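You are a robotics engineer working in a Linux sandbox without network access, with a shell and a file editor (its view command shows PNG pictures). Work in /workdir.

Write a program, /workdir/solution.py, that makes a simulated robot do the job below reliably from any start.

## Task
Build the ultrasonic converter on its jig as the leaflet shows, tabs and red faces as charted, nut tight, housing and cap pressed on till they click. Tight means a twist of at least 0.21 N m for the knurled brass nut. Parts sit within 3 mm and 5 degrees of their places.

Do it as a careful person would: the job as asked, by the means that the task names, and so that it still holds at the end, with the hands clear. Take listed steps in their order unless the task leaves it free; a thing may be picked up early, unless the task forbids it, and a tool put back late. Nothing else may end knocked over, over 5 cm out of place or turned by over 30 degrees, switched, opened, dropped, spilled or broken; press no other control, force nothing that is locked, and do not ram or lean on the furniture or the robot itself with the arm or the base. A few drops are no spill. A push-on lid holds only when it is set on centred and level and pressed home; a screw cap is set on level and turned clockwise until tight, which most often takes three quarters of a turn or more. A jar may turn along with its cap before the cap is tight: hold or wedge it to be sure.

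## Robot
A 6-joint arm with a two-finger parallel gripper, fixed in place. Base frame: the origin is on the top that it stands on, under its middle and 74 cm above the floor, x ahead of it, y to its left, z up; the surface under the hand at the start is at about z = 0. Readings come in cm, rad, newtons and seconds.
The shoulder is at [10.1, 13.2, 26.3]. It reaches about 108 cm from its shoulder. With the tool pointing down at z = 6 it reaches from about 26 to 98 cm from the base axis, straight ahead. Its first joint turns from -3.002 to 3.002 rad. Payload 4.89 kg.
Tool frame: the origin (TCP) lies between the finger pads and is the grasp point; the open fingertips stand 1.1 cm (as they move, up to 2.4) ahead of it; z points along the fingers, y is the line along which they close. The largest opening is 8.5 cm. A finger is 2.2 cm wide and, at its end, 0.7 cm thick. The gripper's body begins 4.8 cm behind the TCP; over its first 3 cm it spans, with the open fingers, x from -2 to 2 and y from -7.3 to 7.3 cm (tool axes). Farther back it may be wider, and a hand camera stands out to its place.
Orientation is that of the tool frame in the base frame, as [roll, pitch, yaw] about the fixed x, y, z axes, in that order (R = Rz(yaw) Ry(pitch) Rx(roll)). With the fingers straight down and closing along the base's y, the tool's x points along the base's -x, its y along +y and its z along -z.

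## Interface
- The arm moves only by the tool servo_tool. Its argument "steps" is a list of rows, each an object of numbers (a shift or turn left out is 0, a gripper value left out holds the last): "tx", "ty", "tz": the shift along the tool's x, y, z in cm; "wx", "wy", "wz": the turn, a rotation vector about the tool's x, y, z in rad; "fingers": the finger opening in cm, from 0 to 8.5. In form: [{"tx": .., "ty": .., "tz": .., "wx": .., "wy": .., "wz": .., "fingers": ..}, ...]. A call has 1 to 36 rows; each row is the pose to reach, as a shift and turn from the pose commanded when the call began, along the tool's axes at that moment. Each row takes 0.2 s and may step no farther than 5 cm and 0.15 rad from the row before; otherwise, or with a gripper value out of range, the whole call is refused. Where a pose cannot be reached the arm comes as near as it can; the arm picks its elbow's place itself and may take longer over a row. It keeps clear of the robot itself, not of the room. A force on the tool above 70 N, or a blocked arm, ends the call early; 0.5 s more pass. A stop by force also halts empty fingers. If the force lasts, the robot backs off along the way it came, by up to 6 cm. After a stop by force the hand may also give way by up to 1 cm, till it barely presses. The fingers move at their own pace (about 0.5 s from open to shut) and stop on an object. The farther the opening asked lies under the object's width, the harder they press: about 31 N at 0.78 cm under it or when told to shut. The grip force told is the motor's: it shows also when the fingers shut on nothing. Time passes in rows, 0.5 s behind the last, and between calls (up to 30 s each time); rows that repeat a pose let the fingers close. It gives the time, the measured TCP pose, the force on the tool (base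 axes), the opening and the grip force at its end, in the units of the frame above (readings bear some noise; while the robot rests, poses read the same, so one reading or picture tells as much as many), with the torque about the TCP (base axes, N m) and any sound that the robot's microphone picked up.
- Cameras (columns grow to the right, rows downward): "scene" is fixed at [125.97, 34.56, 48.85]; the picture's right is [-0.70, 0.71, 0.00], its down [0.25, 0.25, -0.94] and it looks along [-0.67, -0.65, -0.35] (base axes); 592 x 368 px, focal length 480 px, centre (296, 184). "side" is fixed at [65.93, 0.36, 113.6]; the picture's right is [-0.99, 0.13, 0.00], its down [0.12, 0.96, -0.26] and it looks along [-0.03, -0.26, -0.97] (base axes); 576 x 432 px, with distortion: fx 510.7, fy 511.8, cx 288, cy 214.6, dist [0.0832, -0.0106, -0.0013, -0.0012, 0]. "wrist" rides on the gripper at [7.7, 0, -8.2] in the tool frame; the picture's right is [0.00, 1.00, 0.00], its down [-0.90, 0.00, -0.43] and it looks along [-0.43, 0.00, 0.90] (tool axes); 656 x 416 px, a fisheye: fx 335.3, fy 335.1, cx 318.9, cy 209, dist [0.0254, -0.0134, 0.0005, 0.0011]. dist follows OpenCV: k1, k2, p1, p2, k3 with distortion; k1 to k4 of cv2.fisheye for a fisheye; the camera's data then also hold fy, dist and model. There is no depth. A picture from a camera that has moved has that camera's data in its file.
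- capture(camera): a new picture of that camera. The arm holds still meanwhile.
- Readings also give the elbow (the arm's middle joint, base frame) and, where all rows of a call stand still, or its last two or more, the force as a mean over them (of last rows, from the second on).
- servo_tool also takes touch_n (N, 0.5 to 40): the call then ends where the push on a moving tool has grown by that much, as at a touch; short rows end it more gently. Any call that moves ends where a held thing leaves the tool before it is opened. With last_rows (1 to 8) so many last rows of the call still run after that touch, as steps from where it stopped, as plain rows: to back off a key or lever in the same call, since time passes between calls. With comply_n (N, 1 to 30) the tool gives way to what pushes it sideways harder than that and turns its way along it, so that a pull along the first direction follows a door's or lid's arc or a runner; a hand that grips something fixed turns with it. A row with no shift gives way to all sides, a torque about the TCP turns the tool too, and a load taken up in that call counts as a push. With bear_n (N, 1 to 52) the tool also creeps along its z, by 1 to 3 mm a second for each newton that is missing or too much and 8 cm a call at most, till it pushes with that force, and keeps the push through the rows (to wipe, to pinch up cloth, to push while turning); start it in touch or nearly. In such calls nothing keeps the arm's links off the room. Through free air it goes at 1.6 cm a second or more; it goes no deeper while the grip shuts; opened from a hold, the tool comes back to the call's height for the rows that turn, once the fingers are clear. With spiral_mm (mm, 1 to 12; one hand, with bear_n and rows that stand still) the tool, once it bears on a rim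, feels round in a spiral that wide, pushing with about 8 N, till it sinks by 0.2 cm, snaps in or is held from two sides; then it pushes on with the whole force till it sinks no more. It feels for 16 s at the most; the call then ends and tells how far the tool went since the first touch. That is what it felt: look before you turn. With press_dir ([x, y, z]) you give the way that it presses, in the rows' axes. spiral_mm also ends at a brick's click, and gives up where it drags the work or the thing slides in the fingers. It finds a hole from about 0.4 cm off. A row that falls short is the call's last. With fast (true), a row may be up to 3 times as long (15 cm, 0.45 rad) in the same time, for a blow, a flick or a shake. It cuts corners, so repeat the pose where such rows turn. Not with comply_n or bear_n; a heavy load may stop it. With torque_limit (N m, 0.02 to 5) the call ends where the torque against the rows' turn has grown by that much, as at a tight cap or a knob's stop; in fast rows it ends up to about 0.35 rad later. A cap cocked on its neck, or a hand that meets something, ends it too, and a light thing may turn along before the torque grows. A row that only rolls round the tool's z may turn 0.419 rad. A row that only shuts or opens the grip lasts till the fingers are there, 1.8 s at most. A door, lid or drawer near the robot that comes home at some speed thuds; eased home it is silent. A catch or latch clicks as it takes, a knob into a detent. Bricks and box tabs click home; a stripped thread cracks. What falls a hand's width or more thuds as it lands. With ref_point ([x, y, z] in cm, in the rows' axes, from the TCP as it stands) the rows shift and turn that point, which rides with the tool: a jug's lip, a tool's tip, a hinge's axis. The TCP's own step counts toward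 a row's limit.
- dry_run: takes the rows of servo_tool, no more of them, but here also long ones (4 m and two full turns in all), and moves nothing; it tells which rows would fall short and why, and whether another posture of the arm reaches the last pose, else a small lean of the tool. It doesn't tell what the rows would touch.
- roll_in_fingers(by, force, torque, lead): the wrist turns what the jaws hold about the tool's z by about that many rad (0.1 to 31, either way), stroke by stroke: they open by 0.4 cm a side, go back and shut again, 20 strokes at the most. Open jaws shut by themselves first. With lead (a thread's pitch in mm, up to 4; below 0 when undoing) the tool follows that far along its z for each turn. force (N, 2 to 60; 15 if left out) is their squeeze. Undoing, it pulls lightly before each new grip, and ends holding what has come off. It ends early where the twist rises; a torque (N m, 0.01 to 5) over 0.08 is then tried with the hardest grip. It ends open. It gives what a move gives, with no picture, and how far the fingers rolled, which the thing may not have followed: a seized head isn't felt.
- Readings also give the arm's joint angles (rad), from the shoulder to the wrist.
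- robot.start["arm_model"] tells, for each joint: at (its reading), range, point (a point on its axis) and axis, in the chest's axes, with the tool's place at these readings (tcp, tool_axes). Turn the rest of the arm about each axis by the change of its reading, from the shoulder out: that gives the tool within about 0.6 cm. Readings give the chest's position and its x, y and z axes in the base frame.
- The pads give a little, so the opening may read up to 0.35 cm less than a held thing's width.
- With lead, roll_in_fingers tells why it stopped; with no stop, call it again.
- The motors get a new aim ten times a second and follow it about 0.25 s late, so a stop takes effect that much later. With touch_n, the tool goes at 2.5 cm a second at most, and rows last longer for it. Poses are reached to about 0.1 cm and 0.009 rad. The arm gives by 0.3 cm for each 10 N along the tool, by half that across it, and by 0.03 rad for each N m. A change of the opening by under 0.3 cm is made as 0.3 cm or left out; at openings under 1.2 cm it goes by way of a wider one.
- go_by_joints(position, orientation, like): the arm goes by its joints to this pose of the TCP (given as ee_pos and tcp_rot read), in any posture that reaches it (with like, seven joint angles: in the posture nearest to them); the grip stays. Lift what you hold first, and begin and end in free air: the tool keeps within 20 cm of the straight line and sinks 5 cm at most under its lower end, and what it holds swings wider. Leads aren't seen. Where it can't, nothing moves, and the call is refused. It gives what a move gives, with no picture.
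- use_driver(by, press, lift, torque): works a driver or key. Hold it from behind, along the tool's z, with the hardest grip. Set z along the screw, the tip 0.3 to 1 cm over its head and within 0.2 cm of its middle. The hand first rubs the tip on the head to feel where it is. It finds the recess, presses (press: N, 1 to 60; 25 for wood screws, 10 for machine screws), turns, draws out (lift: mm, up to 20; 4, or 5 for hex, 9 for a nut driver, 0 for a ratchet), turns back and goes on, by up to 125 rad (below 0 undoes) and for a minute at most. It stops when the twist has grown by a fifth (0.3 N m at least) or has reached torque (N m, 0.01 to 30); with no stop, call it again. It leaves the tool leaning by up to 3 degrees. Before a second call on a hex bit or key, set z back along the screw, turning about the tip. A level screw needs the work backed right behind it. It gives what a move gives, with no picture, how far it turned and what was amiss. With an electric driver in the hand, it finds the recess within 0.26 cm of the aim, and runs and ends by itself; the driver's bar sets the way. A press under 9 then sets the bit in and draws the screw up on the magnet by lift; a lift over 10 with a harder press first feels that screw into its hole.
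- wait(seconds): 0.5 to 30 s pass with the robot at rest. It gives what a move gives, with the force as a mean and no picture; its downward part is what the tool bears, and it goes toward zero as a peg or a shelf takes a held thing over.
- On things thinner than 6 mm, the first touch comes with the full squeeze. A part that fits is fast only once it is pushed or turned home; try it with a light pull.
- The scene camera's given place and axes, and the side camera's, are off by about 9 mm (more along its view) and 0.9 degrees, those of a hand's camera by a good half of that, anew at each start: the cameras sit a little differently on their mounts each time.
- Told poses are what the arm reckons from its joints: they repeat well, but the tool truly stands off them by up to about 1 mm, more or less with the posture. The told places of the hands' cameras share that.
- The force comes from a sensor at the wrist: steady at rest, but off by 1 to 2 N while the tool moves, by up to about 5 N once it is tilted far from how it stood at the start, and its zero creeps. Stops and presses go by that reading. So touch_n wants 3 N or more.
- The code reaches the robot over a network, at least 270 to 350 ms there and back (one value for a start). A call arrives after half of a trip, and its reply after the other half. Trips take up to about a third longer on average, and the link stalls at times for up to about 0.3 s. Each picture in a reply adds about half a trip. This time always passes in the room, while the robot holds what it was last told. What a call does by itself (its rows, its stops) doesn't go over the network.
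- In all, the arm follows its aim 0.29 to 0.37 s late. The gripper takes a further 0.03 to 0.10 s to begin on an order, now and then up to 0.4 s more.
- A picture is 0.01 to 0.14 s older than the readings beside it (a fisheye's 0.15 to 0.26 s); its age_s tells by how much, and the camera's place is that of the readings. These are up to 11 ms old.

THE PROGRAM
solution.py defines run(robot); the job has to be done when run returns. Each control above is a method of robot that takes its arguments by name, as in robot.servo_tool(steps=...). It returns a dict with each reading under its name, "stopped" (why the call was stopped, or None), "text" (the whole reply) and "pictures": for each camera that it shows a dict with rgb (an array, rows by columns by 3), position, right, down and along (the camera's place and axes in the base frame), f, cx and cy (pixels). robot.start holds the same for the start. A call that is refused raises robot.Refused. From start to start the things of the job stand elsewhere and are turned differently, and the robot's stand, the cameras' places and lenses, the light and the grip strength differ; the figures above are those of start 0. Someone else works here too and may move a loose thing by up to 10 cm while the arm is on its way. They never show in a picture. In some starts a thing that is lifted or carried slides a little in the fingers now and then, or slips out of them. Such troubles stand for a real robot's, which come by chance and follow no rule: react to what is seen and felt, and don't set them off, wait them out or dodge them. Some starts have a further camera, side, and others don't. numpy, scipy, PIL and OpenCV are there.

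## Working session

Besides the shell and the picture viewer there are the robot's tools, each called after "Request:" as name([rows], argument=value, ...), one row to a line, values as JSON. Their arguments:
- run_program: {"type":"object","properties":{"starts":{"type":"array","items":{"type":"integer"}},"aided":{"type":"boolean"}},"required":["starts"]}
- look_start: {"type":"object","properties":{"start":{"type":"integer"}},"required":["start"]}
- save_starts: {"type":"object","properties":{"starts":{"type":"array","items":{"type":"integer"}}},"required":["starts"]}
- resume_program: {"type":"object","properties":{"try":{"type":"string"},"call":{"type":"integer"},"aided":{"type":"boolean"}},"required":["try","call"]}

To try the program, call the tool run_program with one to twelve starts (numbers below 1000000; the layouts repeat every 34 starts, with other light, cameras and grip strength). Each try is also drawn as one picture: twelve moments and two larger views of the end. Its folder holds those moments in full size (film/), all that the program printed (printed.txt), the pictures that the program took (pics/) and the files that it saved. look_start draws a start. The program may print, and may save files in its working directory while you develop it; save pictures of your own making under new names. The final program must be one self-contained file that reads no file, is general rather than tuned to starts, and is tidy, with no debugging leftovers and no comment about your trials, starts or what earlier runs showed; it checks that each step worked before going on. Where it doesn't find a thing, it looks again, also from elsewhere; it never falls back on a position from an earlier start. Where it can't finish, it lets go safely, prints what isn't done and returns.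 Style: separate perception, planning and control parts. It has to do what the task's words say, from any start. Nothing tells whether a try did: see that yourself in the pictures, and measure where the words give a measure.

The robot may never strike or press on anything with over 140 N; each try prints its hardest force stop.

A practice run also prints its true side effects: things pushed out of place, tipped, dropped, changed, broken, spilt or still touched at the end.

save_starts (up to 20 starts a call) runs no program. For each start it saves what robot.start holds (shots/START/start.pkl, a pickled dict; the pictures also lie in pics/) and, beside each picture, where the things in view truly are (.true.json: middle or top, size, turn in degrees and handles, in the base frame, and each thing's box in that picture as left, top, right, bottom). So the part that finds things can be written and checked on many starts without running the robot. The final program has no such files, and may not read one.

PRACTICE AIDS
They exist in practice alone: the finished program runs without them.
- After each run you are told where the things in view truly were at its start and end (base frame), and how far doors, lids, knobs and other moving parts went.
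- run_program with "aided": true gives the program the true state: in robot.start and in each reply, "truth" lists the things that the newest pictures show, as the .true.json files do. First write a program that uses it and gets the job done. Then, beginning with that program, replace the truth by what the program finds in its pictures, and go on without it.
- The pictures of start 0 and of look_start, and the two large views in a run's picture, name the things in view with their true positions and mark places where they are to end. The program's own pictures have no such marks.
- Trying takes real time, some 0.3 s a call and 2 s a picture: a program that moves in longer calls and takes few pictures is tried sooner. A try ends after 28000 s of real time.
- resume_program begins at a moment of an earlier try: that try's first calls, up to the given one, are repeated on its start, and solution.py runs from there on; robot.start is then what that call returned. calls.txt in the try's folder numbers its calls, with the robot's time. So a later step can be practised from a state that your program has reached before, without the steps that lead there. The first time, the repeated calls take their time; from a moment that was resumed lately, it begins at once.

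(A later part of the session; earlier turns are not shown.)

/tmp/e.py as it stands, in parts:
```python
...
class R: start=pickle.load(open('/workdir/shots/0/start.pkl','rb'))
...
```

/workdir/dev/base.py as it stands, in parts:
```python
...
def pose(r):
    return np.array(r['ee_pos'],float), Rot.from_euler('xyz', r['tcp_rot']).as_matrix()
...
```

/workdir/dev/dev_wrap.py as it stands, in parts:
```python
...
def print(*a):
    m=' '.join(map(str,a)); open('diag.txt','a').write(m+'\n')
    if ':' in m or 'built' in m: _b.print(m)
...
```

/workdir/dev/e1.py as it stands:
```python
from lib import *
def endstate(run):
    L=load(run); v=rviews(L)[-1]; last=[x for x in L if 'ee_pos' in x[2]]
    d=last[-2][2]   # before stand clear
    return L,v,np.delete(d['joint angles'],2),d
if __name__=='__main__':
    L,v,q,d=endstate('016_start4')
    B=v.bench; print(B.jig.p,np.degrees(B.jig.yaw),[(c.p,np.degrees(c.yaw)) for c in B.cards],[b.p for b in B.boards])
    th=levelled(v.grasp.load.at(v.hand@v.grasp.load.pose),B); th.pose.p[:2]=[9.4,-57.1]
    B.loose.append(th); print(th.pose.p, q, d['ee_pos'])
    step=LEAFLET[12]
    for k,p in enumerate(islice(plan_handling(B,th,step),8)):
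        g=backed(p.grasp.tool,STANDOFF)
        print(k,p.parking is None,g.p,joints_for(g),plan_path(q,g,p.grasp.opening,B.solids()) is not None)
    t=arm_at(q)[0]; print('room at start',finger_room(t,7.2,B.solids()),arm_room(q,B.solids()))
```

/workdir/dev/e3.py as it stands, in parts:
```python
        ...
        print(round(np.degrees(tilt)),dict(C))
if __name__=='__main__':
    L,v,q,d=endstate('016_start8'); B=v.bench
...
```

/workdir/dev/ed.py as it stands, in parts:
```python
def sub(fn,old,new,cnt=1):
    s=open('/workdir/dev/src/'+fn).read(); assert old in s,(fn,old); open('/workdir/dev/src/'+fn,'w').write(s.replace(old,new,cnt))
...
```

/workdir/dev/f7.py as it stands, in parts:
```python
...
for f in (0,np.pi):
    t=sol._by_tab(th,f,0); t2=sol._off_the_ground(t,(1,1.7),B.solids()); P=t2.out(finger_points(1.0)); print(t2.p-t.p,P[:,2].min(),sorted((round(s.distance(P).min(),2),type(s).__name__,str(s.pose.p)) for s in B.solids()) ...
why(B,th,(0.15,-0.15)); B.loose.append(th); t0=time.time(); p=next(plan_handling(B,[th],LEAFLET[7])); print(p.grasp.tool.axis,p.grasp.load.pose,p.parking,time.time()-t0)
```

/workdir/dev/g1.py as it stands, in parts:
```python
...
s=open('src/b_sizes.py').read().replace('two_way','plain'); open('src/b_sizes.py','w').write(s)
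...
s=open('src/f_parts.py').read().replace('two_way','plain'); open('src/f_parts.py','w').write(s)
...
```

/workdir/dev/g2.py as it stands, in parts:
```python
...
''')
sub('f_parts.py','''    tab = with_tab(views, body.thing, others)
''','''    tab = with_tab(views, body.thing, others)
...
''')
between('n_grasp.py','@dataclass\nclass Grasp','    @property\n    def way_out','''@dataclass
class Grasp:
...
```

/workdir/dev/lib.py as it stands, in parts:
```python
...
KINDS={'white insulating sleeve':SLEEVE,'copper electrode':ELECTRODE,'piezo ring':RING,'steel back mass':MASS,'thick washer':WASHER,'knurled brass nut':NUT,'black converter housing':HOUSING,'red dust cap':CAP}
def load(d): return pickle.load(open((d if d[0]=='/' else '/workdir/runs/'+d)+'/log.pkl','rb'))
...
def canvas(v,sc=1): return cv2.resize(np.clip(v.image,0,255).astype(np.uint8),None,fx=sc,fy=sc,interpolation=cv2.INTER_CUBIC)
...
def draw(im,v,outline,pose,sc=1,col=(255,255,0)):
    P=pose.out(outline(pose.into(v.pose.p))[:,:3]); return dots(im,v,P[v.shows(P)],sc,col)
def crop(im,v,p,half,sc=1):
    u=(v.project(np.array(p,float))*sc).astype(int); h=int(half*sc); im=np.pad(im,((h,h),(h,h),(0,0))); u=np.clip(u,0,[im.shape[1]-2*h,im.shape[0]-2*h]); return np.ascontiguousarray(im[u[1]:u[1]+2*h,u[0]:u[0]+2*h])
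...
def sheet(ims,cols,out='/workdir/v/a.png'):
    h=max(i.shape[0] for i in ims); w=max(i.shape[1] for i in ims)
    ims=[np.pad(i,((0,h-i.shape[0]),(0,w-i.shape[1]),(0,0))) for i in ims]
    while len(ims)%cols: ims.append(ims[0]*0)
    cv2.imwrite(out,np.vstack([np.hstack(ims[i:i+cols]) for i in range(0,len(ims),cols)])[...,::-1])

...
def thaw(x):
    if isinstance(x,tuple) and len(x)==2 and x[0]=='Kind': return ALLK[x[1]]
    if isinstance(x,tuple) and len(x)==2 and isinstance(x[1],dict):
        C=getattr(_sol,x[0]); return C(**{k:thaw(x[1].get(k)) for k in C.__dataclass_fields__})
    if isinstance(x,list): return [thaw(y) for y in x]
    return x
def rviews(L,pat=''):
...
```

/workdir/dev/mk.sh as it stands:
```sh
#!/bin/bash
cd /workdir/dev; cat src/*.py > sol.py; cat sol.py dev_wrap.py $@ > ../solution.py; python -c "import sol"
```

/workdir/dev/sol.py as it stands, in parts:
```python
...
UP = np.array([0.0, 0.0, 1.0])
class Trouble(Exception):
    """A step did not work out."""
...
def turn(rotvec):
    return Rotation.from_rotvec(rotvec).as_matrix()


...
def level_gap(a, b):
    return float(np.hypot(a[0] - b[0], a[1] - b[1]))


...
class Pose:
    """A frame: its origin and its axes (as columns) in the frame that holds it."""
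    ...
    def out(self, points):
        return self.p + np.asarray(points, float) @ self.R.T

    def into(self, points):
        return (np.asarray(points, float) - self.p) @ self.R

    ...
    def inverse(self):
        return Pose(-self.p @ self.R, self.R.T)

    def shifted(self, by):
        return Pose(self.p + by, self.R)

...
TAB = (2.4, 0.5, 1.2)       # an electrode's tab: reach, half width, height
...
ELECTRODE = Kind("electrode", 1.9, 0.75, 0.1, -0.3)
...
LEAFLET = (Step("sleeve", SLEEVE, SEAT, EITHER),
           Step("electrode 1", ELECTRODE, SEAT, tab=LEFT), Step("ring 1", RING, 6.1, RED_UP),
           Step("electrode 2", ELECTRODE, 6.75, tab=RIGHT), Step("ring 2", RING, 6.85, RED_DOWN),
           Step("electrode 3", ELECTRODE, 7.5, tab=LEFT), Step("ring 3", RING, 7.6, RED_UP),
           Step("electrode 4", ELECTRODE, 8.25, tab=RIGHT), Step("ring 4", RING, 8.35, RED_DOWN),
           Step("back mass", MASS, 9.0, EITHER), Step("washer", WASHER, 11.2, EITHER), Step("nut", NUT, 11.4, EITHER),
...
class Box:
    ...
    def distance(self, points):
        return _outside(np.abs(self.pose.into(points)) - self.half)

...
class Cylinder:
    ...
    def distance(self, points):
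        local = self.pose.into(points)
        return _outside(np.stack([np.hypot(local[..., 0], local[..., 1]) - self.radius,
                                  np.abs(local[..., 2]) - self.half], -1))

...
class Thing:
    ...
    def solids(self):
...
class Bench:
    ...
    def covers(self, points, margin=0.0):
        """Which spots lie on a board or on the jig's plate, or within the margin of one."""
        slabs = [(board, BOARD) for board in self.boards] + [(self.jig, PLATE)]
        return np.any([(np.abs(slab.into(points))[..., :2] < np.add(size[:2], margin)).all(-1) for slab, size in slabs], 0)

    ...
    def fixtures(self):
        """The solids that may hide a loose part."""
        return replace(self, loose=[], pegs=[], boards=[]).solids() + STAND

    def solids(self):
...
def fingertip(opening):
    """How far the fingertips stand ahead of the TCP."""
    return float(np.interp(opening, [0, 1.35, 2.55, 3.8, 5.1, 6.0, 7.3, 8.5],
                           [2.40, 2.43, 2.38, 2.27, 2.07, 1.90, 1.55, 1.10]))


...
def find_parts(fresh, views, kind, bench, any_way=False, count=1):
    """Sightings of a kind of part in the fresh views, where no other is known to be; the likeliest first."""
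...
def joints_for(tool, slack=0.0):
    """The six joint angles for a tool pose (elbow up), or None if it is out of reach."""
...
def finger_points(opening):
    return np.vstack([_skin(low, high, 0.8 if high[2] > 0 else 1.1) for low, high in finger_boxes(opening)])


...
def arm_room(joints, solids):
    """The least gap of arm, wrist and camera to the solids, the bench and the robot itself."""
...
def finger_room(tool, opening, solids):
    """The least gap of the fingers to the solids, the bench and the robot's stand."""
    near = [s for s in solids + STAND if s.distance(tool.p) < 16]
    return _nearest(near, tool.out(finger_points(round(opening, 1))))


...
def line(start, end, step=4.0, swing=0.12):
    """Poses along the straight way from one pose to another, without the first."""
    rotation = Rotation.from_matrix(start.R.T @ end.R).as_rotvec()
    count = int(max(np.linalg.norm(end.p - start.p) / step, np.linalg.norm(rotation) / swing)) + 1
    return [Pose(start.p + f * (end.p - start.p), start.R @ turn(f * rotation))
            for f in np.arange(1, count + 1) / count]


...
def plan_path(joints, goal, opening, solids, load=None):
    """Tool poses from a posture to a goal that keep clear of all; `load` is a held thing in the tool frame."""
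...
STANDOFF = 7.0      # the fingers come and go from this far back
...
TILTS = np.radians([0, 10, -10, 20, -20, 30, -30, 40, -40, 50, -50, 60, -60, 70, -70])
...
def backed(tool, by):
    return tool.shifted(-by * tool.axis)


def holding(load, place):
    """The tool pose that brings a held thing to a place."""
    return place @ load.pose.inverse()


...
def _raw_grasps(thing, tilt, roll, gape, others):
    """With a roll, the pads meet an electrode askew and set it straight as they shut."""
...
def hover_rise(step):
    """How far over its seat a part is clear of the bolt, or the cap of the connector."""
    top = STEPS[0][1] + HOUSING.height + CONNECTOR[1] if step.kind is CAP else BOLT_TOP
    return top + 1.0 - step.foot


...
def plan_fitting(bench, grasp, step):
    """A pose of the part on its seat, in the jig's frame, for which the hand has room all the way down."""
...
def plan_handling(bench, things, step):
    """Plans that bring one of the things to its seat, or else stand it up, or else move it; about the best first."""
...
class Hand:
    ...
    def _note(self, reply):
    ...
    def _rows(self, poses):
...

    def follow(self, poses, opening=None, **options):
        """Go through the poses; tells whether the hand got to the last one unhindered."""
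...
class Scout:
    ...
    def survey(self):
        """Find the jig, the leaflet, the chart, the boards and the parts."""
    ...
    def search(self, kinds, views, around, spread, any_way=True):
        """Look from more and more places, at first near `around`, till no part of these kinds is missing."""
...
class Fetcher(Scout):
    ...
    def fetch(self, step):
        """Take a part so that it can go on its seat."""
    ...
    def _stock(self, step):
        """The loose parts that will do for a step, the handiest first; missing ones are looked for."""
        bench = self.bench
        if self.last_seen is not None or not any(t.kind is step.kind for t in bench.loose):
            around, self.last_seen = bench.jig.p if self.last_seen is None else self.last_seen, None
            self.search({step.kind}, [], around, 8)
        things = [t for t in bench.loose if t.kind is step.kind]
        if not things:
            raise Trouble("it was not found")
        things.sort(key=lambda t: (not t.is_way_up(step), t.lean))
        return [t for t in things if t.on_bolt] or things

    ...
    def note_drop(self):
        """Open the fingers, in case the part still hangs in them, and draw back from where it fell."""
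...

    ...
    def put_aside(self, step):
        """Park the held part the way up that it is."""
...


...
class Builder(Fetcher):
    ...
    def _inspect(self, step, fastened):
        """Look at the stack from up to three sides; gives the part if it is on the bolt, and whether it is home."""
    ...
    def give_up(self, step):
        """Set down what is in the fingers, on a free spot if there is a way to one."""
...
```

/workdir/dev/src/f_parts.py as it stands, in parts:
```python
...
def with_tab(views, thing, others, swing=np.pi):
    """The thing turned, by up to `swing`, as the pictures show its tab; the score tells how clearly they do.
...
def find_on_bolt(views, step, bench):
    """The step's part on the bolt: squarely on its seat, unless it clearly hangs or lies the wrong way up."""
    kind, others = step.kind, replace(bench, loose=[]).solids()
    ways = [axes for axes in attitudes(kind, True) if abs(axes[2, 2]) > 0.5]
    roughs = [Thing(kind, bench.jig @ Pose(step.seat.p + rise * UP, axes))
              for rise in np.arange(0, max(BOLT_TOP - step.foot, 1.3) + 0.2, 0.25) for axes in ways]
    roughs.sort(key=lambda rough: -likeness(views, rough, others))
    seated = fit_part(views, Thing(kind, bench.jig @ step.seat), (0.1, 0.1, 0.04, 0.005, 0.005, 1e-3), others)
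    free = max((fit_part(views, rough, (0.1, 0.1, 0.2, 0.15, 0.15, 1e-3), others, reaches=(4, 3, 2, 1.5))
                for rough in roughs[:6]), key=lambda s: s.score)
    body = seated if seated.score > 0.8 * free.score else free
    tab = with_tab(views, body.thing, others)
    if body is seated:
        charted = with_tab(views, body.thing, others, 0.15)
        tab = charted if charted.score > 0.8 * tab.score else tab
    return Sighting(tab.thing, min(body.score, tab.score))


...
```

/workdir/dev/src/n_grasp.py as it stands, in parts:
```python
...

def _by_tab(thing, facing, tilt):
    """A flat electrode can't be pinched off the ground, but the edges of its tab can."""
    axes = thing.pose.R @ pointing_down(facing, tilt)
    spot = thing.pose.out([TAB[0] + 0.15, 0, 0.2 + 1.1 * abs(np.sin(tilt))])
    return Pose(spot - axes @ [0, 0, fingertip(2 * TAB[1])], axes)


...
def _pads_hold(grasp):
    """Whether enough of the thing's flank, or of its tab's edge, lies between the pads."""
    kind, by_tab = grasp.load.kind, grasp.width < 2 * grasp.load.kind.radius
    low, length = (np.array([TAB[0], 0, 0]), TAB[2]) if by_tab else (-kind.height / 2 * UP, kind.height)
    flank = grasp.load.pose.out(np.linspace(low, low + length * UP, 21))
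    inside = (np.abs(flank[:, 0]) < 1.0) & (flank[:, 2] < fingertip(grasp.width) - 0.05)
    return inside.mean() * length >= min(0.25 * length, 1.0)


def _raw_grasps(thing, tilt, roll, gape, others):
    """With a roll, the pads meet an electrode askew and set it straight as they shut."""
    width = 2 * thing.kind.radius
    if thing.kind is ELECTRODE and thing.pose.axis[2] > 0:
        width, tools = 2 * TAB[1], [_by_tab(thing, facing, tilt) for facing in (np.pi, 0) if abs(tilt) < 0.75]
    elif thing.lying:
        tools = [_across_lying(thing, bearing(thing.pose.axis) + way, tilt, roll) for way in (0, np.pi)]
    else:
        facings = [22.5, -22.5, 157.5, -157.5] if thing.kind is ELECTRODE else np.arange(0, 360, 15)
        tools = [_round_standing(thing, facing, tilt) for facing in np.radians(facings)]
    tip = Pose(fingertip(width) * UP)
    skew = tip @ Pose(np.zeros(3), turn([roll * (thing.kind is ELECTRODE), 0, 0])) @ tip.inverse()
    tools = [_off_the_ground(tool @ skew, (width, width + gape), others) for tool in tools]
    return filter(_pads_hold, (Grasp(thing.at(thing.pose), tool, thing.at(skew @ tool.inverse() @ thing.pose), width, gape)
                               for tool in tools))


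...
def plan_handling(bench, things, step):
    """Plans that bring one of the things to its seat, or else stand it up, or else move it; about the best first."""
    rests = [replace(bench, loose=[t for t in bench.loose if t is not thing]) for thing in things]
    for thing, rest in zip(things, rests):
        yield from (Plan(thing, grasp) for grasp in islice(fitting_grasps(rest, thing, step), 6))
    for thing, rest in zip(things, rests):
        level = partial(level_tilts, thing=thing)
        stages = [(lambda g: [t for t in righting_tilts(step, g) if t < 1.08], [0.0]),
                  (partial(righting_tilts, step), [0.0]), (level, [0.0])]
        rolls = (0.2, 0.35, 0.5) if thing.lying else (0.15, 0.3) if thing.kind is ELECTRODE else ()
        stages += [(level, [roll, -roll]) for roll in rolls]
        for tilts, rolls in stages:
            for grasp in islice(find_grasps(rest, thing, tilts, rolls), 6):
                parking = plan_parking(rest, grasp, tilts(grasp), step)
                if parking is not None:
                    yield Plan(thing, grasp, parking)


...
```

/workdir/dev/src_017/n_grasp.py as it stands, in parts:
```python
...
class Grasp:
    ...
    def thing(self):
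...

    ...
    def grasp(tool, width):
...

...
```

```bash
cd /workdir/dev; cat > g3.py <<'E'
from ed import *
sub('f_parts.py','''with_tab(views, body.thing, others, 0.15)''','''with_tab(views, body.thing, others, 0.3)''')
sub('n_grasp.py','def _by_tab(thing, facing, tilt):','def _by_tab(thing, facing, tilt, inset):')
sub('n_grasp.py','[TAB[0] + 0.15, 0, 0.2','[TAB[0] - inset, 0, 0.2')
sub('n_grasp.py','''        width, tools = 2 * TAB[1], [_by_tab(thing, facing, tilt) for facing in (np.pi, 0) if abs(tilt) < 0.75]
''','''        width, insets = 2 * TAB[1], (-0.15, 0.65) if roll else (-0.15,)
        tools = [_by_tab(thing, facing, tilt, inset) for facing in (np.pi, 0) for inset in insets]
''')
sub('n_grasp.py','>= min(0.25 * length, 1.0)','>= (0.4 if by_tab else min(0.25 * length, 1.0))')
sub('n_grasp.py','(0.15, 0.3) if thing.kind is ELECTRODE','(0.05, 0.2, 0.35) if thing.kind is ELECTRODE')
E
python g3.py; ./mk.sh; sed -i 's/sol._by_tab(th,f,0)/sol._by_tab(th,f,0,0)/' f7.py; python f7.py | tail -20;  python e9.py $(ls ../runs | grep ^017)
```

```text
0 {'closed': 4}
10 {'closed': 1}
-10 {'closed': 1}
20 {}
-20 {}
30 {}
-30 {}
40 {}
-40 {}
50 {}
-50 {}
60 {}
-60 {}
70 {}
-70 {}
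[-0.27 -0.38 -0.89] Pose(p=array([ 1.55, -0.07,  3.3 ]), R=array([[-0.98,  0.  ,  0.17],
       [ 0.  ,  1.  , -0.  ],
       [-0.17,  0.  , -0.98]])) Pose(p=array([63.14, -6.63,  0.05]), R=array([[ 0.94,  0.34, -0.  ],
       [-0.34,  0.94, -0.  ],
       [ 0.  , -0.  ,  1.  ]])) 0.7413973808288574
az 0 15 el 22 60 n 32 bad 0 rms 0.43 score good 0.78 bad []
az 15 45 el 0 22 n 1 bad 0 rms 2.52 score good 0.31 bad []
az 15 45 el 22 60 n 32 bad 0 rms 1.08 score good 0.75 bad []
az 45 110 el 22 60 n 17 bad 0 rms 0.95 score good 0.74 bad []
az 110 165 el 22 60 n 4 bad 0 rms 0.57 score good 0.75 bad []
az 165 181 el 0 22 n 30 bad 17 rms 1.29 score good 0.35 bad [0.45 0.37 0.46 0.29 0.37]
az 165 181 el 22 60 n 1 bad 0 rms 4.69 score good 0.11 bad []
1 47 [1.44 2.01 1.87] [3.84 3.61 4.26]
-1 17 [2.03 1.85 1.78] [4.53 3.28 3.44]
```

```bash
cd /workdir/dev; cat > f8.py <<'E'
from e3 import *
import sol
L=load('017_start26'); V=[v for v in rviews(L) if v.index>192]; B=V[-1].bench; VV=V[1:4]
B.loose=[t for t in B.loose if t.kind is not ELECTRODE]
th=with_tab(VV,find_parts(VV,VV,ELECTRODE,B,True)[0].thing,B.fixtures()).thing
print(B.jig.into(th.pose.p),B.jig.into(th.pose.out([2.4,0,0])),[B.jig.into(b.p) for b in B.boards])
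for tilt in (0.35,-0.35):
 for roll in (0.2,-0.2):
  for inset in (-0.15,0.65):
    tip=Pose(fingertip(1)*UP); skew=tip@Pose(np.zeros(3),turn([roll,0,0]))@tip.inverse()
    t=sol._by_tab(th,0,tilt,inset)@skew; P=t.out(np.vstack([finger_points(1.0),finger_points(1.7)])); print(tilt,roll,inset,t.axis,'%.2f'%P[:,2].min(),sorted((round(float(s.distance(P).min()),2),str(s.pose.p)) for s in B.solids())[:2])
E
python f8.py
```

```text
[11.24 -1.83  0.87] [ 9.44 -3.24  0.16] [array([21.49,  1.98,  0.05]), array([-23.42,  -3.09,  -0.02])]
0.35 0.2 -0.15 [-0.19  0.36 -0.92] -0.05 [(-0.47, '[ 51.06 -27.59   0.58]'), (0.59, '[ 51.05 -27.58   2.07]')]
0.35 0.2 0.65 [-0.19  0.36 -0.92] 0.19 [(-0.19, '[ 51.06 -27.59   0.58]'), (0.85, '[ 51.05 -27.58   2.07]')]
0.35 -0.2 -0.15 [ 0.03  0.03 -1.  ] 0.55 [(-0.52, '[ 51.06 -27.59   0.58]'), (1.35, '[ 29.56 -29.49   0.52]')]
0.35 -0.2 0.65 [ 0.03  0.03 -1.  ] 0.79 [(0.04, '[ 51.06 -27.59   0.58]'), (0.73, '[ 29.56 -29.49   0.52]')]
-0.35 0.2 -0.15 [-0.7  -0.04 -0.72] -0.60 [(-2.31, '[ 51.05 -27.58   2.38]'), (-1.89, '[ 51.05 -27.58   2.58]')]
-0.35 0.2 0.65 [-0.7  -0.04 -0.72] -0.36 [(-1.7, '[ 51.05 -27.58   2.38]'), (-1.63, '[ 51.05 -27.58   2.07]')]
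-0.35 -0.2 -0.15 [-0.48 -0.36 -0.8 ] -0.12 [(-0.56, '[ 51.06 -27.59   0.58]'), (-0.31, '[ 51.05 -27.58   2.58]')]
-0.35 -0.2 0.65 [-0.48 -0.36 -0.8 ] 0.12 [(-0.43, '[ 51.06 -27.59   0.58]'), (-0.15, '[ 51.04 -27.58   7.91]')]
```

```bash
cd /workdir/dev; cat > drill.py <<'E'

# ---- drop drill (development only)
class Drill(Builder):
    skip=()
    def _stock(self,step):
        things=[t for t in super()._stock(step) if t not in self.skip]
        if not things: raise Trouble('it was not found')
        return things
    def drop(self,step,rng):
        hand=self.hand
        if rng.random()<0.45:
            mode='lift'; goal=Pose(hand.pose.p+np.r_[rng.uniform(-2.5,2.5,2),0],hand.pose.R@turn([0,rng.uniform(-.25,.25),0]))
            path=line(hand.pose,goal); k=len(path)-1; path+=[goal]*2
        else:
            mode='travel'; seat=plan_fitting(self.bench,self.grasp,step) or step.seat
            tool=holding(self.grasp.load,self.bench.jig@seat).shifted((hover_rise(step)+1.5)*UP)
            path=plan_path(hand.joints,tool,hand.opening,self.bench.solids(),self.grasp.load) or [hand.pose]*2
            k=int(rng.integers(len(path))); path=path[:k+3]
        if k>10: hand.follow(path[:k-5]); path=path[k-5:]; k=5
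        rows=hand._rows(path+path[-1:]); rows[k]['fingers']=min(8.5,self.grasp.width+0.7)
        try: hand._note(self.hand.robot.servo_tool(steps=rows))
        except Dropped: pass
        print(f'{step.name} DROP {mode} at call {len(hand.robot.log)-1}',hand.pose.p)
    def do(self,step,rng,count):
        self.skip=self.done[:]
        for k in range(count+1):
            n=len(self.hand.robot.log)
            for _ in range(4):
                try: self.fetch(step); break
                except Dropped: self.note_drop(); print(step.name,'slipped')
            if k: print(f'{step.name} OK in {len(self.hand.robot.log)-n} calls')
            self.skip=list(self.bench.loose)
            if k<count:
                try: self.drop(step,rng)
                except Dropped: pass
                self.note_drop()
                if level_gap(self.last_seen,self.bench.jig.p)<8:
                    thing,home=self._inspect(step,False)
                    if thing is not None: self.last_seen=None; self.bench.loose.append(thing)
        self.put_aside(step); self.done+=[t for t in self.bench.loose if t not in self.skip]
def _run(robot):
    B=Drill(robot); B.done=[]; B.survey(); rng=np.random.default_rng(int(abs(B.bench.jig.p[0])*1000)); bad=set()
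    for i,count in DRILL:
        step=LEAFLET[i]
        if step.kind in bad: continue
        try: B.do(step,rng,count)
        except (Trouble,robot.Refused) as t:
            print(f'{step.name}: FAIL {t} at call {len(robot.log)-1}'); bad.add(step.kind); B.last_seen=None
            try: B.give_up(step)
            except Trouble: B.grasp=None
            B.last_seen=None
DRILL=[(0,1),(1,1),(2,1),(3,1),(4,1),(5,1),(9,1),(10,1),(11,1),(12,2),(13,1)]
E
./mk.sh drill.py
```

```text
(no output)
```

Request:
run_program(starts=[16,19,21,25,27,28], aided=true)

```text
start 16: the program ran to its end; ended at 2413 s after 973 calls; force stops 0; side effects: none; picture: runs/020_start16/film.png
truly, at the start (base frame, cm): white insulating sleeve middle [26.1, 21.2, 3.5], turned -26.0 degrees; copper electrode middle [58.7, 16.8, 2.6], turned 161.0 degrees; piezo ring middle [12.7, 21.0, 2.3], turned -26.0 degrees; copper electrode middle [59.9, 22.7, 2.6], turned 5.0 degrees; piezo ring middle [15.3, 26.4, 2.3], turned -26.0 degrees; copper electrode middle [68.2, 15.6, 2.6], turned -172.0 degrees; piezo ring middle [20.7, 23.8, 2.3], turned -26.0 degrees; copper electrode middle [69.4, 21.5, 2.6], turned -15.0 degrees; piezo ring middle [18.1, 18.4, 2.3], turned -26.0 degrees; steel back mass middle [7.0, 36.2, 1.1], turned 106.0 degrees; thick washer middle [23.5, 15.8, 2.1], turned -26.0 degrees; knurled brass nut middle [18.5, 37.6, 0.6], turned -164.0 degrees; black converter housing middle [62.8, 35.0, 2.9], turned -165.0 degrees; red dust cap middle [52.3, 40.3, 0.8], turned 97.0 degrees; leaflet middle [14.9, 57.9, 13.3], turned -6.0 degrees
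truly, at the end (base frame, cm): 
sleeve: FAIL the hand can't get at it at call 70
electrode 3: FAIL the hand can't get at it at call 284
back mass: FAIL it could not be taken at call 420
washer: FAIL it could not be taken at call 580
cap: FAIL it could not be taken at call 973

start 19: the program ran to its end; ended at 1326 s after 551 calls; force stops 0; side effects: none; picture: runs/020_start19/film.png
truly, at the start (base frame, cm): white insulating sleeve middle [27.0, -37.4, 3.5], turned -94.0 degrees; copper electrode middle [16.0, -68.2, 2.6], turned 61.0 degrees; piezo ring middle [21.7, -25.1, 2.3], turned -94.0 degrees; copper electrode middle [21.6, -70.3, 2.6], turned -95.0 degrees; piezo ring middle [27.7, -25.5, 2.3], turned -94.0 degrees; copper electrode middle [13.1, -77.3, 2.6], turned 88.0 degrees; piezo ring middle [27.3, -31.4, 2.3], turned -94.0 degrees; copper electrode middle [18.8, -79.5, 2.6], turned -115.0 degrees; piezo ring middle [21.4, -31.1, 2.3], turned -94.0 degrees; steel back mass middle [38.2, -12.7, 1.1], turned -161.0 degrees; thick washer middle [21.0, -37.1, 2.1], turned -94.0 degrees; knurled brass nut middle [41.3, -30.2, 0.6], turned 153.0 degrees; black converter housing middle [36.9, -78.7, 2.9], turned 134.0 degrees; red dust cap middle [34.2, -66.6, 0.8], turned 68.0 degrees
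truly, at the end (base frame, cm): 
ring 2: FAIL the hand can't get at it at call 230

start 21: the program ran to its end; ended at 1706 s after 712 calls; force stops 0; side effects: cv can on the floor; picture: runs/020_start21/film.png
truly, at the start (base frame, cm): white insulating sleeve middle [22.1, -29.8, 3.5], turned -90.0 degrees; copper electrode middle [33.6, -67.1, 2.6], turned 73.0 degrees; piezo ring middle [16.1, -17.8, 2.3], turned -90.0 degrees; copper electrode middle [39.5, -68.1, 2.6], turned -83.0 degrees; piezo ring middle [22.1, -17.8, 2.3], turned -90.0 degrees; copper electrode middle [32.7, -76.7, 2.6], turned 100.0 degrees; piezo ring middle [22.1, -23.8, 2.3], turned -90.0 degrees; copper electrode middle [38.6, -77.7, 2.6], turned -103.0 degrees; piezo ring middle [16.1, -23.8, 2.3], turned -90.0 degrees; steel back mass middle [33.1, -22.6, 1.1], turned -1.0 degrees; thick washer middle [16.1, -29.8, 2.1], turned -90.0 degrees; knurled brass nut middle [17.3, -40.3, 0.6], turned -140.0 degrees; black converter housing middle [10.7, -76.8, 2.9], turned 38.0 degrees; red dust cap middle [9.6, -52.4, 0.8], turned 76.0 degrees; ring board middle [19.1, -23.8, 1.2], turned -90.0 degrees; leaflet middle [57.2, -25.8, 13.3], turned -97.0 degrees
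truly, at the end (base frame, cm): white insulating sleeve middle [20.1, -28.7, 1.9], turned -173.0 degrees; copper electrode middle [15.7, -55.0, 0.6], turned -18.0 degrees; piezo ring middle [16.1, -17.8, 2.3], turned -90.0 degrees; copper electrode middle [36.7, -34.2, 0.6], turned -61.0 degrees; piezo ring middle [18.5, -88.2, 0.3], turned -121.0 degrees; copper electrode middle [32.7, -76.7, 2.6], turned 100.0 degrees; piezo ring middle [36.6, -10.1, 0.3], turned -108.0 degrees; copper electrode middle [15.5, -63.6, 0.6], turned 81.0 degrees; piezo ring middle [16.1, -23.8, 2.3], turned -90.0 degrees; steel back mass middle [36.7, -22.1, 1.1], turned -95.0 degrees; thick washer middle [15.6, -38.0, 0.1], turned 124.0 degrees; knurled brass nut middle [12.4, -42.9, 0.6], turned -153.0 degrees; black converter housing middle [-42.0, -66.7, -71.1], turned 83.0 degrees; red dust cap middle [15.3, -76.1, 0.8], turned 32.0 degrees; electrode board middle [36.1, -72.4, 1.2], turned -95.0 degrees; stack chart middle [57.5, -73.3, 13.3], turned -86.0 degrees
sleeve: FAIL the hand can't get at it at call 69
washer: FAIL it could not be taken at call 489
housing: FAIL it was not found at call 643

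start 25: the program ran to its end; ended at 2136 s after 850 calls; force stops 0; side effects: none; picture: runs/020_start25/film.png
truly, at the start (base frame, cm): white insulating sleeve middle [65.9, -25.7, 3.5], turned 164.0 degrees; copper electrode middle [32.0, -21.9, 2.6], turned -22.0 degrees; piezo ring middle [79.1, -23.3, 2.3], turned 164.0 degrees; copper electrode middle [30.5, -27.7, 2.6], turned -178.0 degrees; piezo ring middle [77.4, -29.1, 2.3], turned 164.0 degrees; copper electrode middle [22.5, -20.1, 2.6], turned 5.0 degrees; piezo ring middle [71.7, -27.4, 2.3], turned 164.0 degrees; copper electrode middle [21.0, -26.0, 2.6], turned 162.0 degrees; piezo ring middle [73.3, -21.6, 2.3], turned 164.0 degrees; steel back mass middle [91.8, -28.3, 1.1], turned -167.0 degrees; thick washer middle [67.6, -19.9, 2.1], turned 164.0 degrees; knurled brass nut middle [77.8, -41.0, 0.6], turned 95.0 degrees; black converter housing middle [29.2, -39.3, 2.9], turned -107.0 degrees; red dust cap middle [12.4, -22.5, 0.8], turned -99.0 degrees; stack chart middle [26.0, -53.5, 13.3], turned 169.0 degrees
truly, at the end (base frame, cm): white insulating sleeve middle [62.9, -6.4, 1.5], turned 176.0 degrees; copper electrode middle [32.0, -21.9, 2.6], turned -22.0 degrees; piezo ring middle [74.8, -6.4, 0.3], turned -157.0 degrees; copper electrode middle [66.3, -36.6, 0.6], turned -40.0 degrees; piezo ring middle [77.4, -29.1, 2.3], turned 164.0 degrees; copper electrode middle [42.1, -9.8, 0.6], turned -42.0 degrees; piezo ring middle [71.7, -27.4, 2.3], turned 164.0 degrees; copper electrode middle [54.0, -12.7, 0.6], turned -40.0 degrees; piezo ring middle [86.9, -9.3, 0.3], turned -104.0 degrees; steel back mass middle [90.1, -33.3, 1.1], turned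 -169.0 degrees; thick washer middle [62.1, -33.4, 0.1], turned 6.0 degrees; knurled brass nut middle [39.3, -36.2, 0.6], turned 105.0 degrees; black converter housing middle [49.9, -27.7, 10.2], turned -6.0 degrees; red dust cap middle [24.1, -36.8, 0.8], turned -62.0 degrees; stack chart middle [25.5, -54.6, 13.3], turned 167.0 degrees; electrode board middle [26.5, -23.9, 1.2], turned 170.0 degrees
washer: FAIL it slipped out of the fingers at call 318
housing: FAIL it was not found at call 726
cap: FAIL it could not be taken at call 850

start 27: the program ran to its end; ended at 1380 s after 586 calls; force stops 0; side effects: none; picture: runs/020_start27/film.png
truly, at the start (base frame, cm): white insulating sleeve middle [70.2, -9.6, 3.5], turned -160.0 degrees; copper electrode middle [33.0, -10.6, 2.6], turned 17.0 degrees; piezo ring middle [79.5, 0.1, 2.3], turned -160.0 degrees; copper electrode middle [35.5, -16.1, 2.6], turned -139.0 degrees; piezo ring middle [81.5, -5.5, 2.3], turned -160.0 degrees; copper electrode middle [24.6, -15.2, 2.6], turned 44.0 degrees; piezo ring middle [75.9, -7.6, 2.3], turned -160.0 degrees; copper electrode middle [27.1, -20.7, 2.6], turned -159.0 degrees; piezo ring middle [73.8, -2.0, 2.3], turned -160.0 degrees; steel back mass middle [68.6, -20.7, 1.1], turned -16.0 degrees; thick washer middle [68.2, -4.0, 2.1], turned -160.0 degrees; knurled brass nut middle [54.3, 4.6, 0.6], turned -62.0 degrees; black converter housing middle [39.7, 11.2, 2.9], turned -45.0 degrees; red dust cap middle [16.3, 9.9, 0.8], turned -116.0 degrees; stack chart middle [29.2, -38.2, 13.3], turned -180.0 degrees; electrode board middle [30.0, -15.6, 1.2], turned -151.0 degrees
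truly, at the end (base frame, cm): 
housing: FAIL it was not found at call 516

start 28: the program ran to its end; ended at 1200 s after 507 calls; force stops 0; side effects: none; picture: runs/020_start28/film.png
truly, at the start (base frame, cm): white insulating sleeve middle [17.2, 48.4, 3.5], turned -119.0 degrees; copper electrode middle [31.2, 23.3, 2.6], turned 94.0 degrees; piezo ring middle [17.7, 61.8, 2.3], turned -119.0 degrees; copper electrode middle [37.1, 24.4, 2.6], turned -62.0 degrees; piezo ring middle [23.0, 59.0, 2.3], turned -119.0 degrees; copper electrode middle [33.8, 14.0, 2.6], turned 121.0 degrees; piezo ring middle [20.1, 53.7, 2.3], turned -119.0 degrees; copper electrode middle [39.7, 15.2, 2.6], turned -82.0 degrees; piezo ring middle [14.8, 56.6, 2.3], turned -119.0 degrees; steel back mass middle [29.8, 75.7, 1.1], turned 68.0 degrees; thick washer middle [11.9, 51.3, 2.1], turned -119.0 degrees; knurled brass nut middle [26.4, 81.8, 0.6], turned -33.0 degrees; black converter housing middle [35.4, -4.4, 2.9], turned -128.0 degrees; red dust cap middle [16.4, 35.0, 0.8], turned -78.0 degrees; stack chart middle [56.0, 16.9, 13.3], turned -89.0 degrees; electrode board middle [35.5, 19.2, 1.2], turned -74.0 degrees
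truly, at the end (base frame, cm): white insulating sleeve middle [36.4, 59.0, 1.5], turned -117.0 degrees; copper electrode middle [31.3, 23.2, 2.6], turned 94.0 degrees; piezo ring middle [15.5, 77.0, 0.3], turned -106.0 degrees; copper electrode middle [37.2, 24.4, 2.6], turned -62.0 degrees; piezo ring middle [6.4, 68.0, 0.3], turned 8.0 degrees; copper electrode middle [33.8, 14.0, 2.6], turned 121.0 degrees; piezo ring middle [20.1, 53.7, 2.3], turned -119.0 degrees; copper electrode middle [44.4, 9.8, 0.6], turned 112.0 degrees; piezo ring middle [14.8, 56.6, 2.3], turned -119.0 degrees; steel back mass middle [30.5, 71.0, 1.1], turned 76.0 degrees; thick washer middle [11.6, 47.4, 1.0], turned 78.0 degrees; knurled brass nut middle [6.5, 38.0, 0.6], turned 118.0 degrees; black converter housing middle [36.1, 79.4, 2.9], turned 170.0 degrees; red dust cap middle [36.6, 52.9, 0.8], turned 175.0 degrees; ring board middle [17.5, 55.1, 1.2], turned -119.0 degrees; leaflet middle [60.1, 65.5, 13.3], turned -91.0 degrees
electrode 1: FAIL the hand can't get at it at call 136
washer: FAIL the hand can't get at it at call 310
housing: FAIL there is no way to a free spot at call 441
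```

```bash
cd /workdir/dev; cat > dr.py <<'E'
from lib import *
import re
def drops(run):
    L=load(run); out=[]
    lines=open('/workdir/runs/%s/diag.txt'%run).read().split('\n')
    for k,l in enumerate(lines):
        m=re.match(r'(.*) DROP (\w+) at call (\d+)',l)
        if not m: continue
        name,mode,i=m.group(1),m.group(2),int(m.group(3)); K=[s for s in LEAFLET if s.name==name][0].kind
        res=next((x for x in lines[k+1:] if ' OK ' in x or 'FAIL' in x),'')
        P=np.array(L[i][2]['ee_pos']); known=None; land=None
        for j in range(i+1,min(i+60,len(L))):
            if L[j][0]!='capture': continue
            B=thaw(L[j][2]['state']['bench']); known=known or [t.pose.p for t in B.loose if t.kind is K]+[np.zeros(3)]
            T=[x for x in L[j][2].get('truth',[]) if KINDS.get(x['name']) is K and min(level_gap(x['centre'],p) for p in known)>1]
            if T: land=T[0]; break
        out.append((name,mode,i,P,land,B,res))
    return out
if __name__=='__main__':
  for run in sys.argv[2:]:
    for name,mode,i,P,x,B,res in drops(run):
        n=re.search(r'OK in (\d+)',res)
        if n and int(n.group(1))<int(sys.argv[1]): continue
        c=np.array(x['centre']) if x else P
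        print(run[9:],i,name,mode,'z%.0f'%P[2],'->',x and (x['centre'],int(x['yaw']),x['tilt']),'d%.0f'%level_gap(c,P),'jig',B.jig.into(c)[:2].round(0),'cov%d%d'%(B.covers(c),B.covers(c,2)),'|',res.replace(name,''))
E
python dr.py 0 $(ls ../runs | grep ^020)
```

```text
16 36 sleeve travel z20 -> ([33.3, 15.0, 0.7], 18, 90) d14 jig [-11. -13.] cov00 | : FAIL the hand can't get at it at call 70
16 78 electrode 1 travel z18 -> ([62.7, 14.6, 1.3], 10, 165) d6 jig [ 19. -13.] cov11 |  OK in 33 calls
16 144 ring 1 lift z11 -> ([13.6, 23.0, 2.1], -28, 18) d2 jig [-30.  -5.] cov11 |  OK in 27 calls
16 187 electrode 2 lift z12 -> ([69.6, 21.5, 2.6], -15, 0) d2 jig [26. -6.] cov11 |  OK in 15 calls
16 218 ring 2 travel z18 -> ([14.6, 27.5, 2.3], -28, 154) d6 jig [-29.  -0.] cov11 |  OK in 15 calls
16 250 electrode 3 travel z18 -> ([85.6, 14.8, 0.1], -23, 165) d44 jig [ 42. -13.] cov00 | : FAIL the hand can't get at it at call 284
16 292 back mass travel z18 -> ([44.0, 27.5, 7.1], 26, 0) d0 jig [0. 0.] cov11 | : FAIL it could not be taken at call 420
16 428 washer travel z24 -> ([49.3, 26.8, 1.3], -52, 180) d2 jig [ 5. -1.] cov11 | : FAIL it could not be taken at call 580
16 588 nut lift z10 -> ([18.7, 37.6, 0.6], -158, 0) d2 jig [-25.  10.] cov00 |  OK in 15 calls
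16 633 housing lift z14 -> ([56.9, 36.3, 2.9], -89, 90) d7 jig [13.  9.] cov00 |  OK in 29 calls
16 664 housing lift z14 -> ([70.9, 31.8, 2.9], -128, 90) d9 jig [27.  4.] cov00 |  OK in 30 calls
16 710 cap travel z20 -> ([48.4, 36.8, 0.8], -169, 90) d10 jig [4. 9.] cov00 | : FAIL it could not be taken at call 973
19 36 sleeve lift z13 -> ([27.0, -37.3, 3.5], -81, 0) d1 jig [-17.  -1.] cov11 |  OK in 15 calls
19 67 electrode 1 travel z18 -> ([16.0, -68.1, 2.6], 59, 0) d13 jig [ 14. -12.] cov11 |  OK in 15 calls
19 108 ring 1 travel z13 -> ([22.5, -25.9, 2.3], -98, 25) d5 jig [-28.  -5.] cov11 |  OK in 15 calls
19 139 electrode 2 travel z18 -> ([23.4, -67.3, 1.8], -88, 0) d12 jig [13. -4.] cov11 |  OK in 33 calls
19 196 ring 2 travel z18 -> ([26.8, -39.2, 3.0], 137, 90) d15 jig [-15.  -1.] cov11 | : FAIL the hand can't get at it at call 230
19 240 electrode 3 travel z24 -> ([30.5, -76.7, 0.6], -162, 0) d21 jig [23.  3.] cov00 |  OK in 16 calls
19 281 back mass lift z10 -> ([36.6, -12.4, 1.1], -166, 0) d2 jig [-41.   9.] cov00 |  OK in 15 calls
19 312 washer travel z18 -> ([21.7, -37.0, 2.0], -69, 140) d3 jig [-17.  -6.] cov11 |  OK in 15 calls
19 343 nut lift z10 -> None d0 jig [-23.  12.] cov00 |  OK in 29 calls
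19 412 housing travel z23 -> None d0 jig [10.  2.] cov01 |  OK in 30 calls
19 444 housing lift z14 -> None d0 jig [26. 11.] cov00 |  OK in 45 calls
19 505 cap travel z17 -> None d0 jig [6. 3.] cov11 |  OK in 29 calls
21 35 sleeve travel z20 -> ([19.2, -28.9, 1.9], -172, 90) d22 jig [-20.  -8.] cov11 | : FAIL the hand can't get at it at call 69
21 78 electrode 1 lift z12 -> ([38.7, -78.2, 2.7], -100, 11) d1 jig [29. 11.] cov11 |  OK in 17 calls
21 112 ring 1 lift z11 -> ([23.2, -24.2, 2.3], -86, 26) d0 jig [-25.  -4.] cov11 |  OK in 16 calls
21 144 electrode 2 travel z23 -> ([35.4, -61.5, 1.3], -79, 19) d9 jig [12.  8.] cov01 |  OK in 17 calls
21 185 ring 2 lift z11 -> ([23.4, -19.1, 2.2], -92, 160) d3 jig [-30.  -4.] cov11 |  OK in 15 calls
21 216 electrode 3 lift z12 -> None d0 jig [18.  7.] cov11 |  OK in 15 calls
21 262 back mass travel z16 -> None d0 jig [-9.  2.] cov01 |  OK in 15 calls
21 308 washer lift z11 -> None d0 jig [-18. -10.] cov11 | : FAIL it could not be taken at call 489
21 497 nut travel z21 -> None d0 jig [-1. -2.] cov11 |  OK in 34 calls
21 586 housing lift z14 -> ([-42.1, -67.5, -71.1], 83, 90) d59 jig [ 19. -70.] cov00 | : FAIL it was not found at call 643
21 666 cap travel z20 -> ([17.2, -62.2, 0.8], 66, 90) d17 jig [ 13. -10.] cov00 |  OK in 29 calls
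25 35 sleeve travel z20 -> ([65.9, -25.7, 3.5], 166, 0) d8 jig [-15.  -2.] cov11 |  OK in 15 calls
25 76 electrode 1 lift z12 -> ([22.0, -26.3, 2.8], 163, 17) d2 jig [29. -1.] cov11 |  OK in 15 calls
25 107 ring 1 lift z11 -> ([79.0, -23.4, 2.3], 163, 0) d1 jig [-28.  -4.] cov11 |  OK in 15 calls
25 138 electrode 2 travel z14 -> ([29.3, -20.3, 2.4], -33, 17) d5 jig [22. -7.] cov11 |  OK in 15 calls
25 169 ring 2 travel z18 -> ([70.1, -23.5, 1.5], 171, 180) d8 jig [-19.  -4.] cov11 |  OK in 15 calls
25 200 electrode 3 travel z18 -> ([30.2, -27.7, 2.7], -173, 6) d1 jig [21.  0.] cov11 |  OK in 15 calls
25 231 back mass travel z17 -> ([86.4, -31.6, 1.1], -159, 0) d12 jig [-35.   4.] cov00 |  OK in 15 calls
25 262 washer travel z18 -> ([62.3, -32.1, 0.1], 12, 180) d10 jig [-11.   5.] cov00 | : FAIL it slipped out of the fingers at call 318
25 341 nut travel z14 -> ([82.5, -42.8, 0.6], 119, 0) d7 jig [-31.  15.] cov00 |  OK in 15 calls
25 402 housing travel z29 -> ([28.9, -39.6, 2.9], -1, 90) d25 jig [22. 12.] cov00 |  OK in 69 calls
25 483 housing travel z23 -> ([49.9, -27.7, 10.2], -6, 11) d1 jig [1. 0.] cov11 | : FAIL it was not found at call 726
27 35 sleeve travel z18 -> ([70.2, -9.6, 3.5], -155, 0) d11 jig [-19.   2.] cov11 |  OK in 15 calls
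27 67 electrode 1 travel z20 -> ([41.3, -16.9, 1.5], -177, 29) d8 jig [10.  9.] cov01 |  OK in 15 calls
27 108 ring 1 travel z18 -> ([72.6, -4.0, 2.5], -148, 38) d13 jig [-22.  -3.] cov11 |  OK in 32 calls
27 156 electrode 2 travel z18 -> ([35.4, -16.0, 2.6], -135, 0) d1 jig [16.  8.] cov11 |  OK in 15 calls
27 187 ring 2 lift z11 -> ([81.2, -3.9, 2.2], -175, 157) d1 jig [-30.  -4.] cov11 |  OK in 15 calls
27 218 electrode 3 lift z12 -> ([34.1, -10.4, 2.5], 13, 21) d4 jig [17.  3.] cov11 |  OK in 16 calls
27 250 back mass travel z18 -> ([57.6, -19.5, 1.1], 18, 0) d14 jig [-6. 12.] cov00 |  OK in 15 calls
27 290 washer lift z11 -> ([71.1, -3.2, 1.3], -1, 180) d5 jig [-20.  -4.] cov11 |  OK in 60 calls
27 366 nut lift z10 -> None d0 jig [ -4. -13.] cov00 |  OK in 15 calls
27 412 housing travel z23 -> None d0 jig [0. 0.] cov11 | : FAIL it was not found at call 516
27 554 cap travel z20 -> None d0 jig [0. 0.] cov11 |  OK in 15 calls
28 43 sleeve lift z13 -> ([17.3, 48.5, 3.5], -117, 0) d2 jig [ -7. -10.] cov11 |  OK in 15 calls
28 74 electrode 1 lift z12 -> ([44.4, 9.8, 0.6], 112, 0) d2 jig [31. 17.] cov00 | : FAIL the hand can't get at it at call 136
28 144 ring 1 lift z11 -> ([18.4, 63.0, 2.3], -118, 24) d0 jig [-22.  -9.] cov11 |  OK in 15 calls
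28 175 ring 2 travel z18 -> ([24.9, 54.2, 1.2], 159, 28) d6 jig [-13.  -3.] cov01 |  OK in 37 calls
28 237 back mass travel z17 -> ([32.3, 68.5, 1.1], 78, 0) d12 jig [-28.   5.] cov00 |  OK in 15 calls
28 268 washer lift z11 -> ([11.6, 47.4, 1.0], 78, 48) d5 jig [ -6. -16.] cov01 | : FAIL the hand can't get at it at call 310
28 318 nut travel z18 -> ([28.8, 45.8, 1.8], -2, 0) d5 jig [-5.  1.] cov11 |  OK in 29 calls
28 410 housing lift z14 -> ([40.4, 85.8, 2.9], -31, 90) d9 jig [-45.  13.] cov00 | : FAIL there is no way to a free spot at call 441
28 456 cap travel z17 -> ([9.5, 38.7, 0.8], 49, 90) d9 jig [  2. -18.] cov00 |  OK in 43 calls
```

```bash
cd /workdir/dev; cat > f9.py <<'E'
from e3 import *
from sol import _raw_grasps
def state(run,i,kind):
    L=load(run); V=[v for v in rviews(L) if v.index<=i]; B=V[-1].bench
    fresh=[v for v in V[-3:]]
    S=find_parts(fresh,fresh,kind,B,True); th=with_tab(fresh,S[0].thing,B.fixtures()).thing
    q=np.delete([x for x in L[:i+1] if 'ee_pos' in x[2]][-1][2]['joint angles'],2)
    return L,fresh,B,th,S[0].score,q
def why2(B,th,rolls=(0.0,)):
    others=B.solids(); out=[]
    for tilt in TILTS:
        C=Counter()
        for g in [g for r in rolls for g in _raw_grasps(th,tilt,r,0.7,others)]:
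            tool=g.tool; st=[tool,backed(tool,3),backed(tool,STANDOFF),*g.way_out]
            if not all(joints_for(p) is not None for p in st): C['ik']+=1
            elif finger_room(tool,g.opening,th.solids())<=0.05: C['self']+=1
            elif finger_room(tool,g.width,others)<=0.03: C['closed']+=1
            elif not all(finger_room(p,g.opening,others)>=0.05 for p in st): C['fing']+=1
            elif not all(arm_room(joints_for(p),others)>=1 for p in st): C['arm']+=1
            else: C['OK']+=1
        if C: out.append('%d:%s'%(round(np.degrees(tilt)),','.join('%s%d'%kv for kv in C.items())))
    print('   ',' '.join(out))
CASES=[('020_start16',70,0),('020_start16',284,5),('020_start19',230,4),('020_start21',69,0),('020_start28',136,1),('020_start28',310,10)]
if __name__=='__main__':
    ims=[]
    for run,i,k in CASES:
        step=LEAFLET[k]; L,V,B,th,sc,q=state(run,i,step.kind)
        print(run,i,step.name,'%.2f'%sc,th.pose.p,th.pose.axis,'lean %.0f'%np.degrees(th.lean)); why2(B,th)
        t0=time.time(); P=list(islice(plan_handling(B,[th],step),3)); print('    plans',len(P),'%.1fs'%(time.time()-t0))
        v=V[1]; ims.append(crop(draw(canvas(v,3),v,partial(part_outline,th.kind),th.pose,3),v,th.pose.p,100,3))
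    sheet(ims,3)
E
python f9.py
```

```text
020_start16 70 sleeve 0.43 [40.4  31.77  2.06] [ 0.01  0.94 -0.33] lean 71
    0:closed2 10:closed2 -10:closed2 20:closed2 -20:closed2 30:closed1 -30:closed1 40:closed1 -40:closed1 50:closed1 -50:closed1 60:closed1 -60:closed1 70:closed1 -70:closed1
    plans 0 0.5s
020_start16 284 electrode 3 0.75 [85.21 14.93  0.54] [ 0.22 -0.08 -0.97] lean 14
    10:OK2 -10:ik1,OK1 20:OK2 -20:ik1,OK1 30:OK1 -30:ik1 50:ik1 -50:arm1 60:ik1,arm1 -60:arm2
    plans 0 218.7s
020_start19 230 ring 2 0.50 [ 48.03 -12.36   0.33] [ 0. -0. -1.] lean 0
    0:closed23,ik1 10:closed23,ik1 -10:closed21,ik3 20:closed23,ik1 -20:closed21,ik3 30:ik4,closed20 -30:closed17,ik7 40:ik5,closed19 -40:closed16,ik8 50:ik5,closed19 -50:ik10,closed14 60:ik5,closed19 -60:ik11,closed13
    plans 0 3.1s
020_start21 69 sleeve 0.63 [ 31.41 -47.64   1.06] [ 0.97  0.02 -0.24] lean 76
    
    plans 0 0.2s
020_start28 136 electrode 1 0.66 [44.38  9.56  0.05] [-0. -0.  1.] lean 0
    0:closed2
    plans 0 0.5s
020_start28 310 washer 0.47 [23.21 34.03  1.07] [-0.01 -0.09  1.  ] lean 5
    40:ik1 -40:ik1 50:ik2 -50:ik2 60:ik2 -60:ik2
    plans 0 1.2s
```

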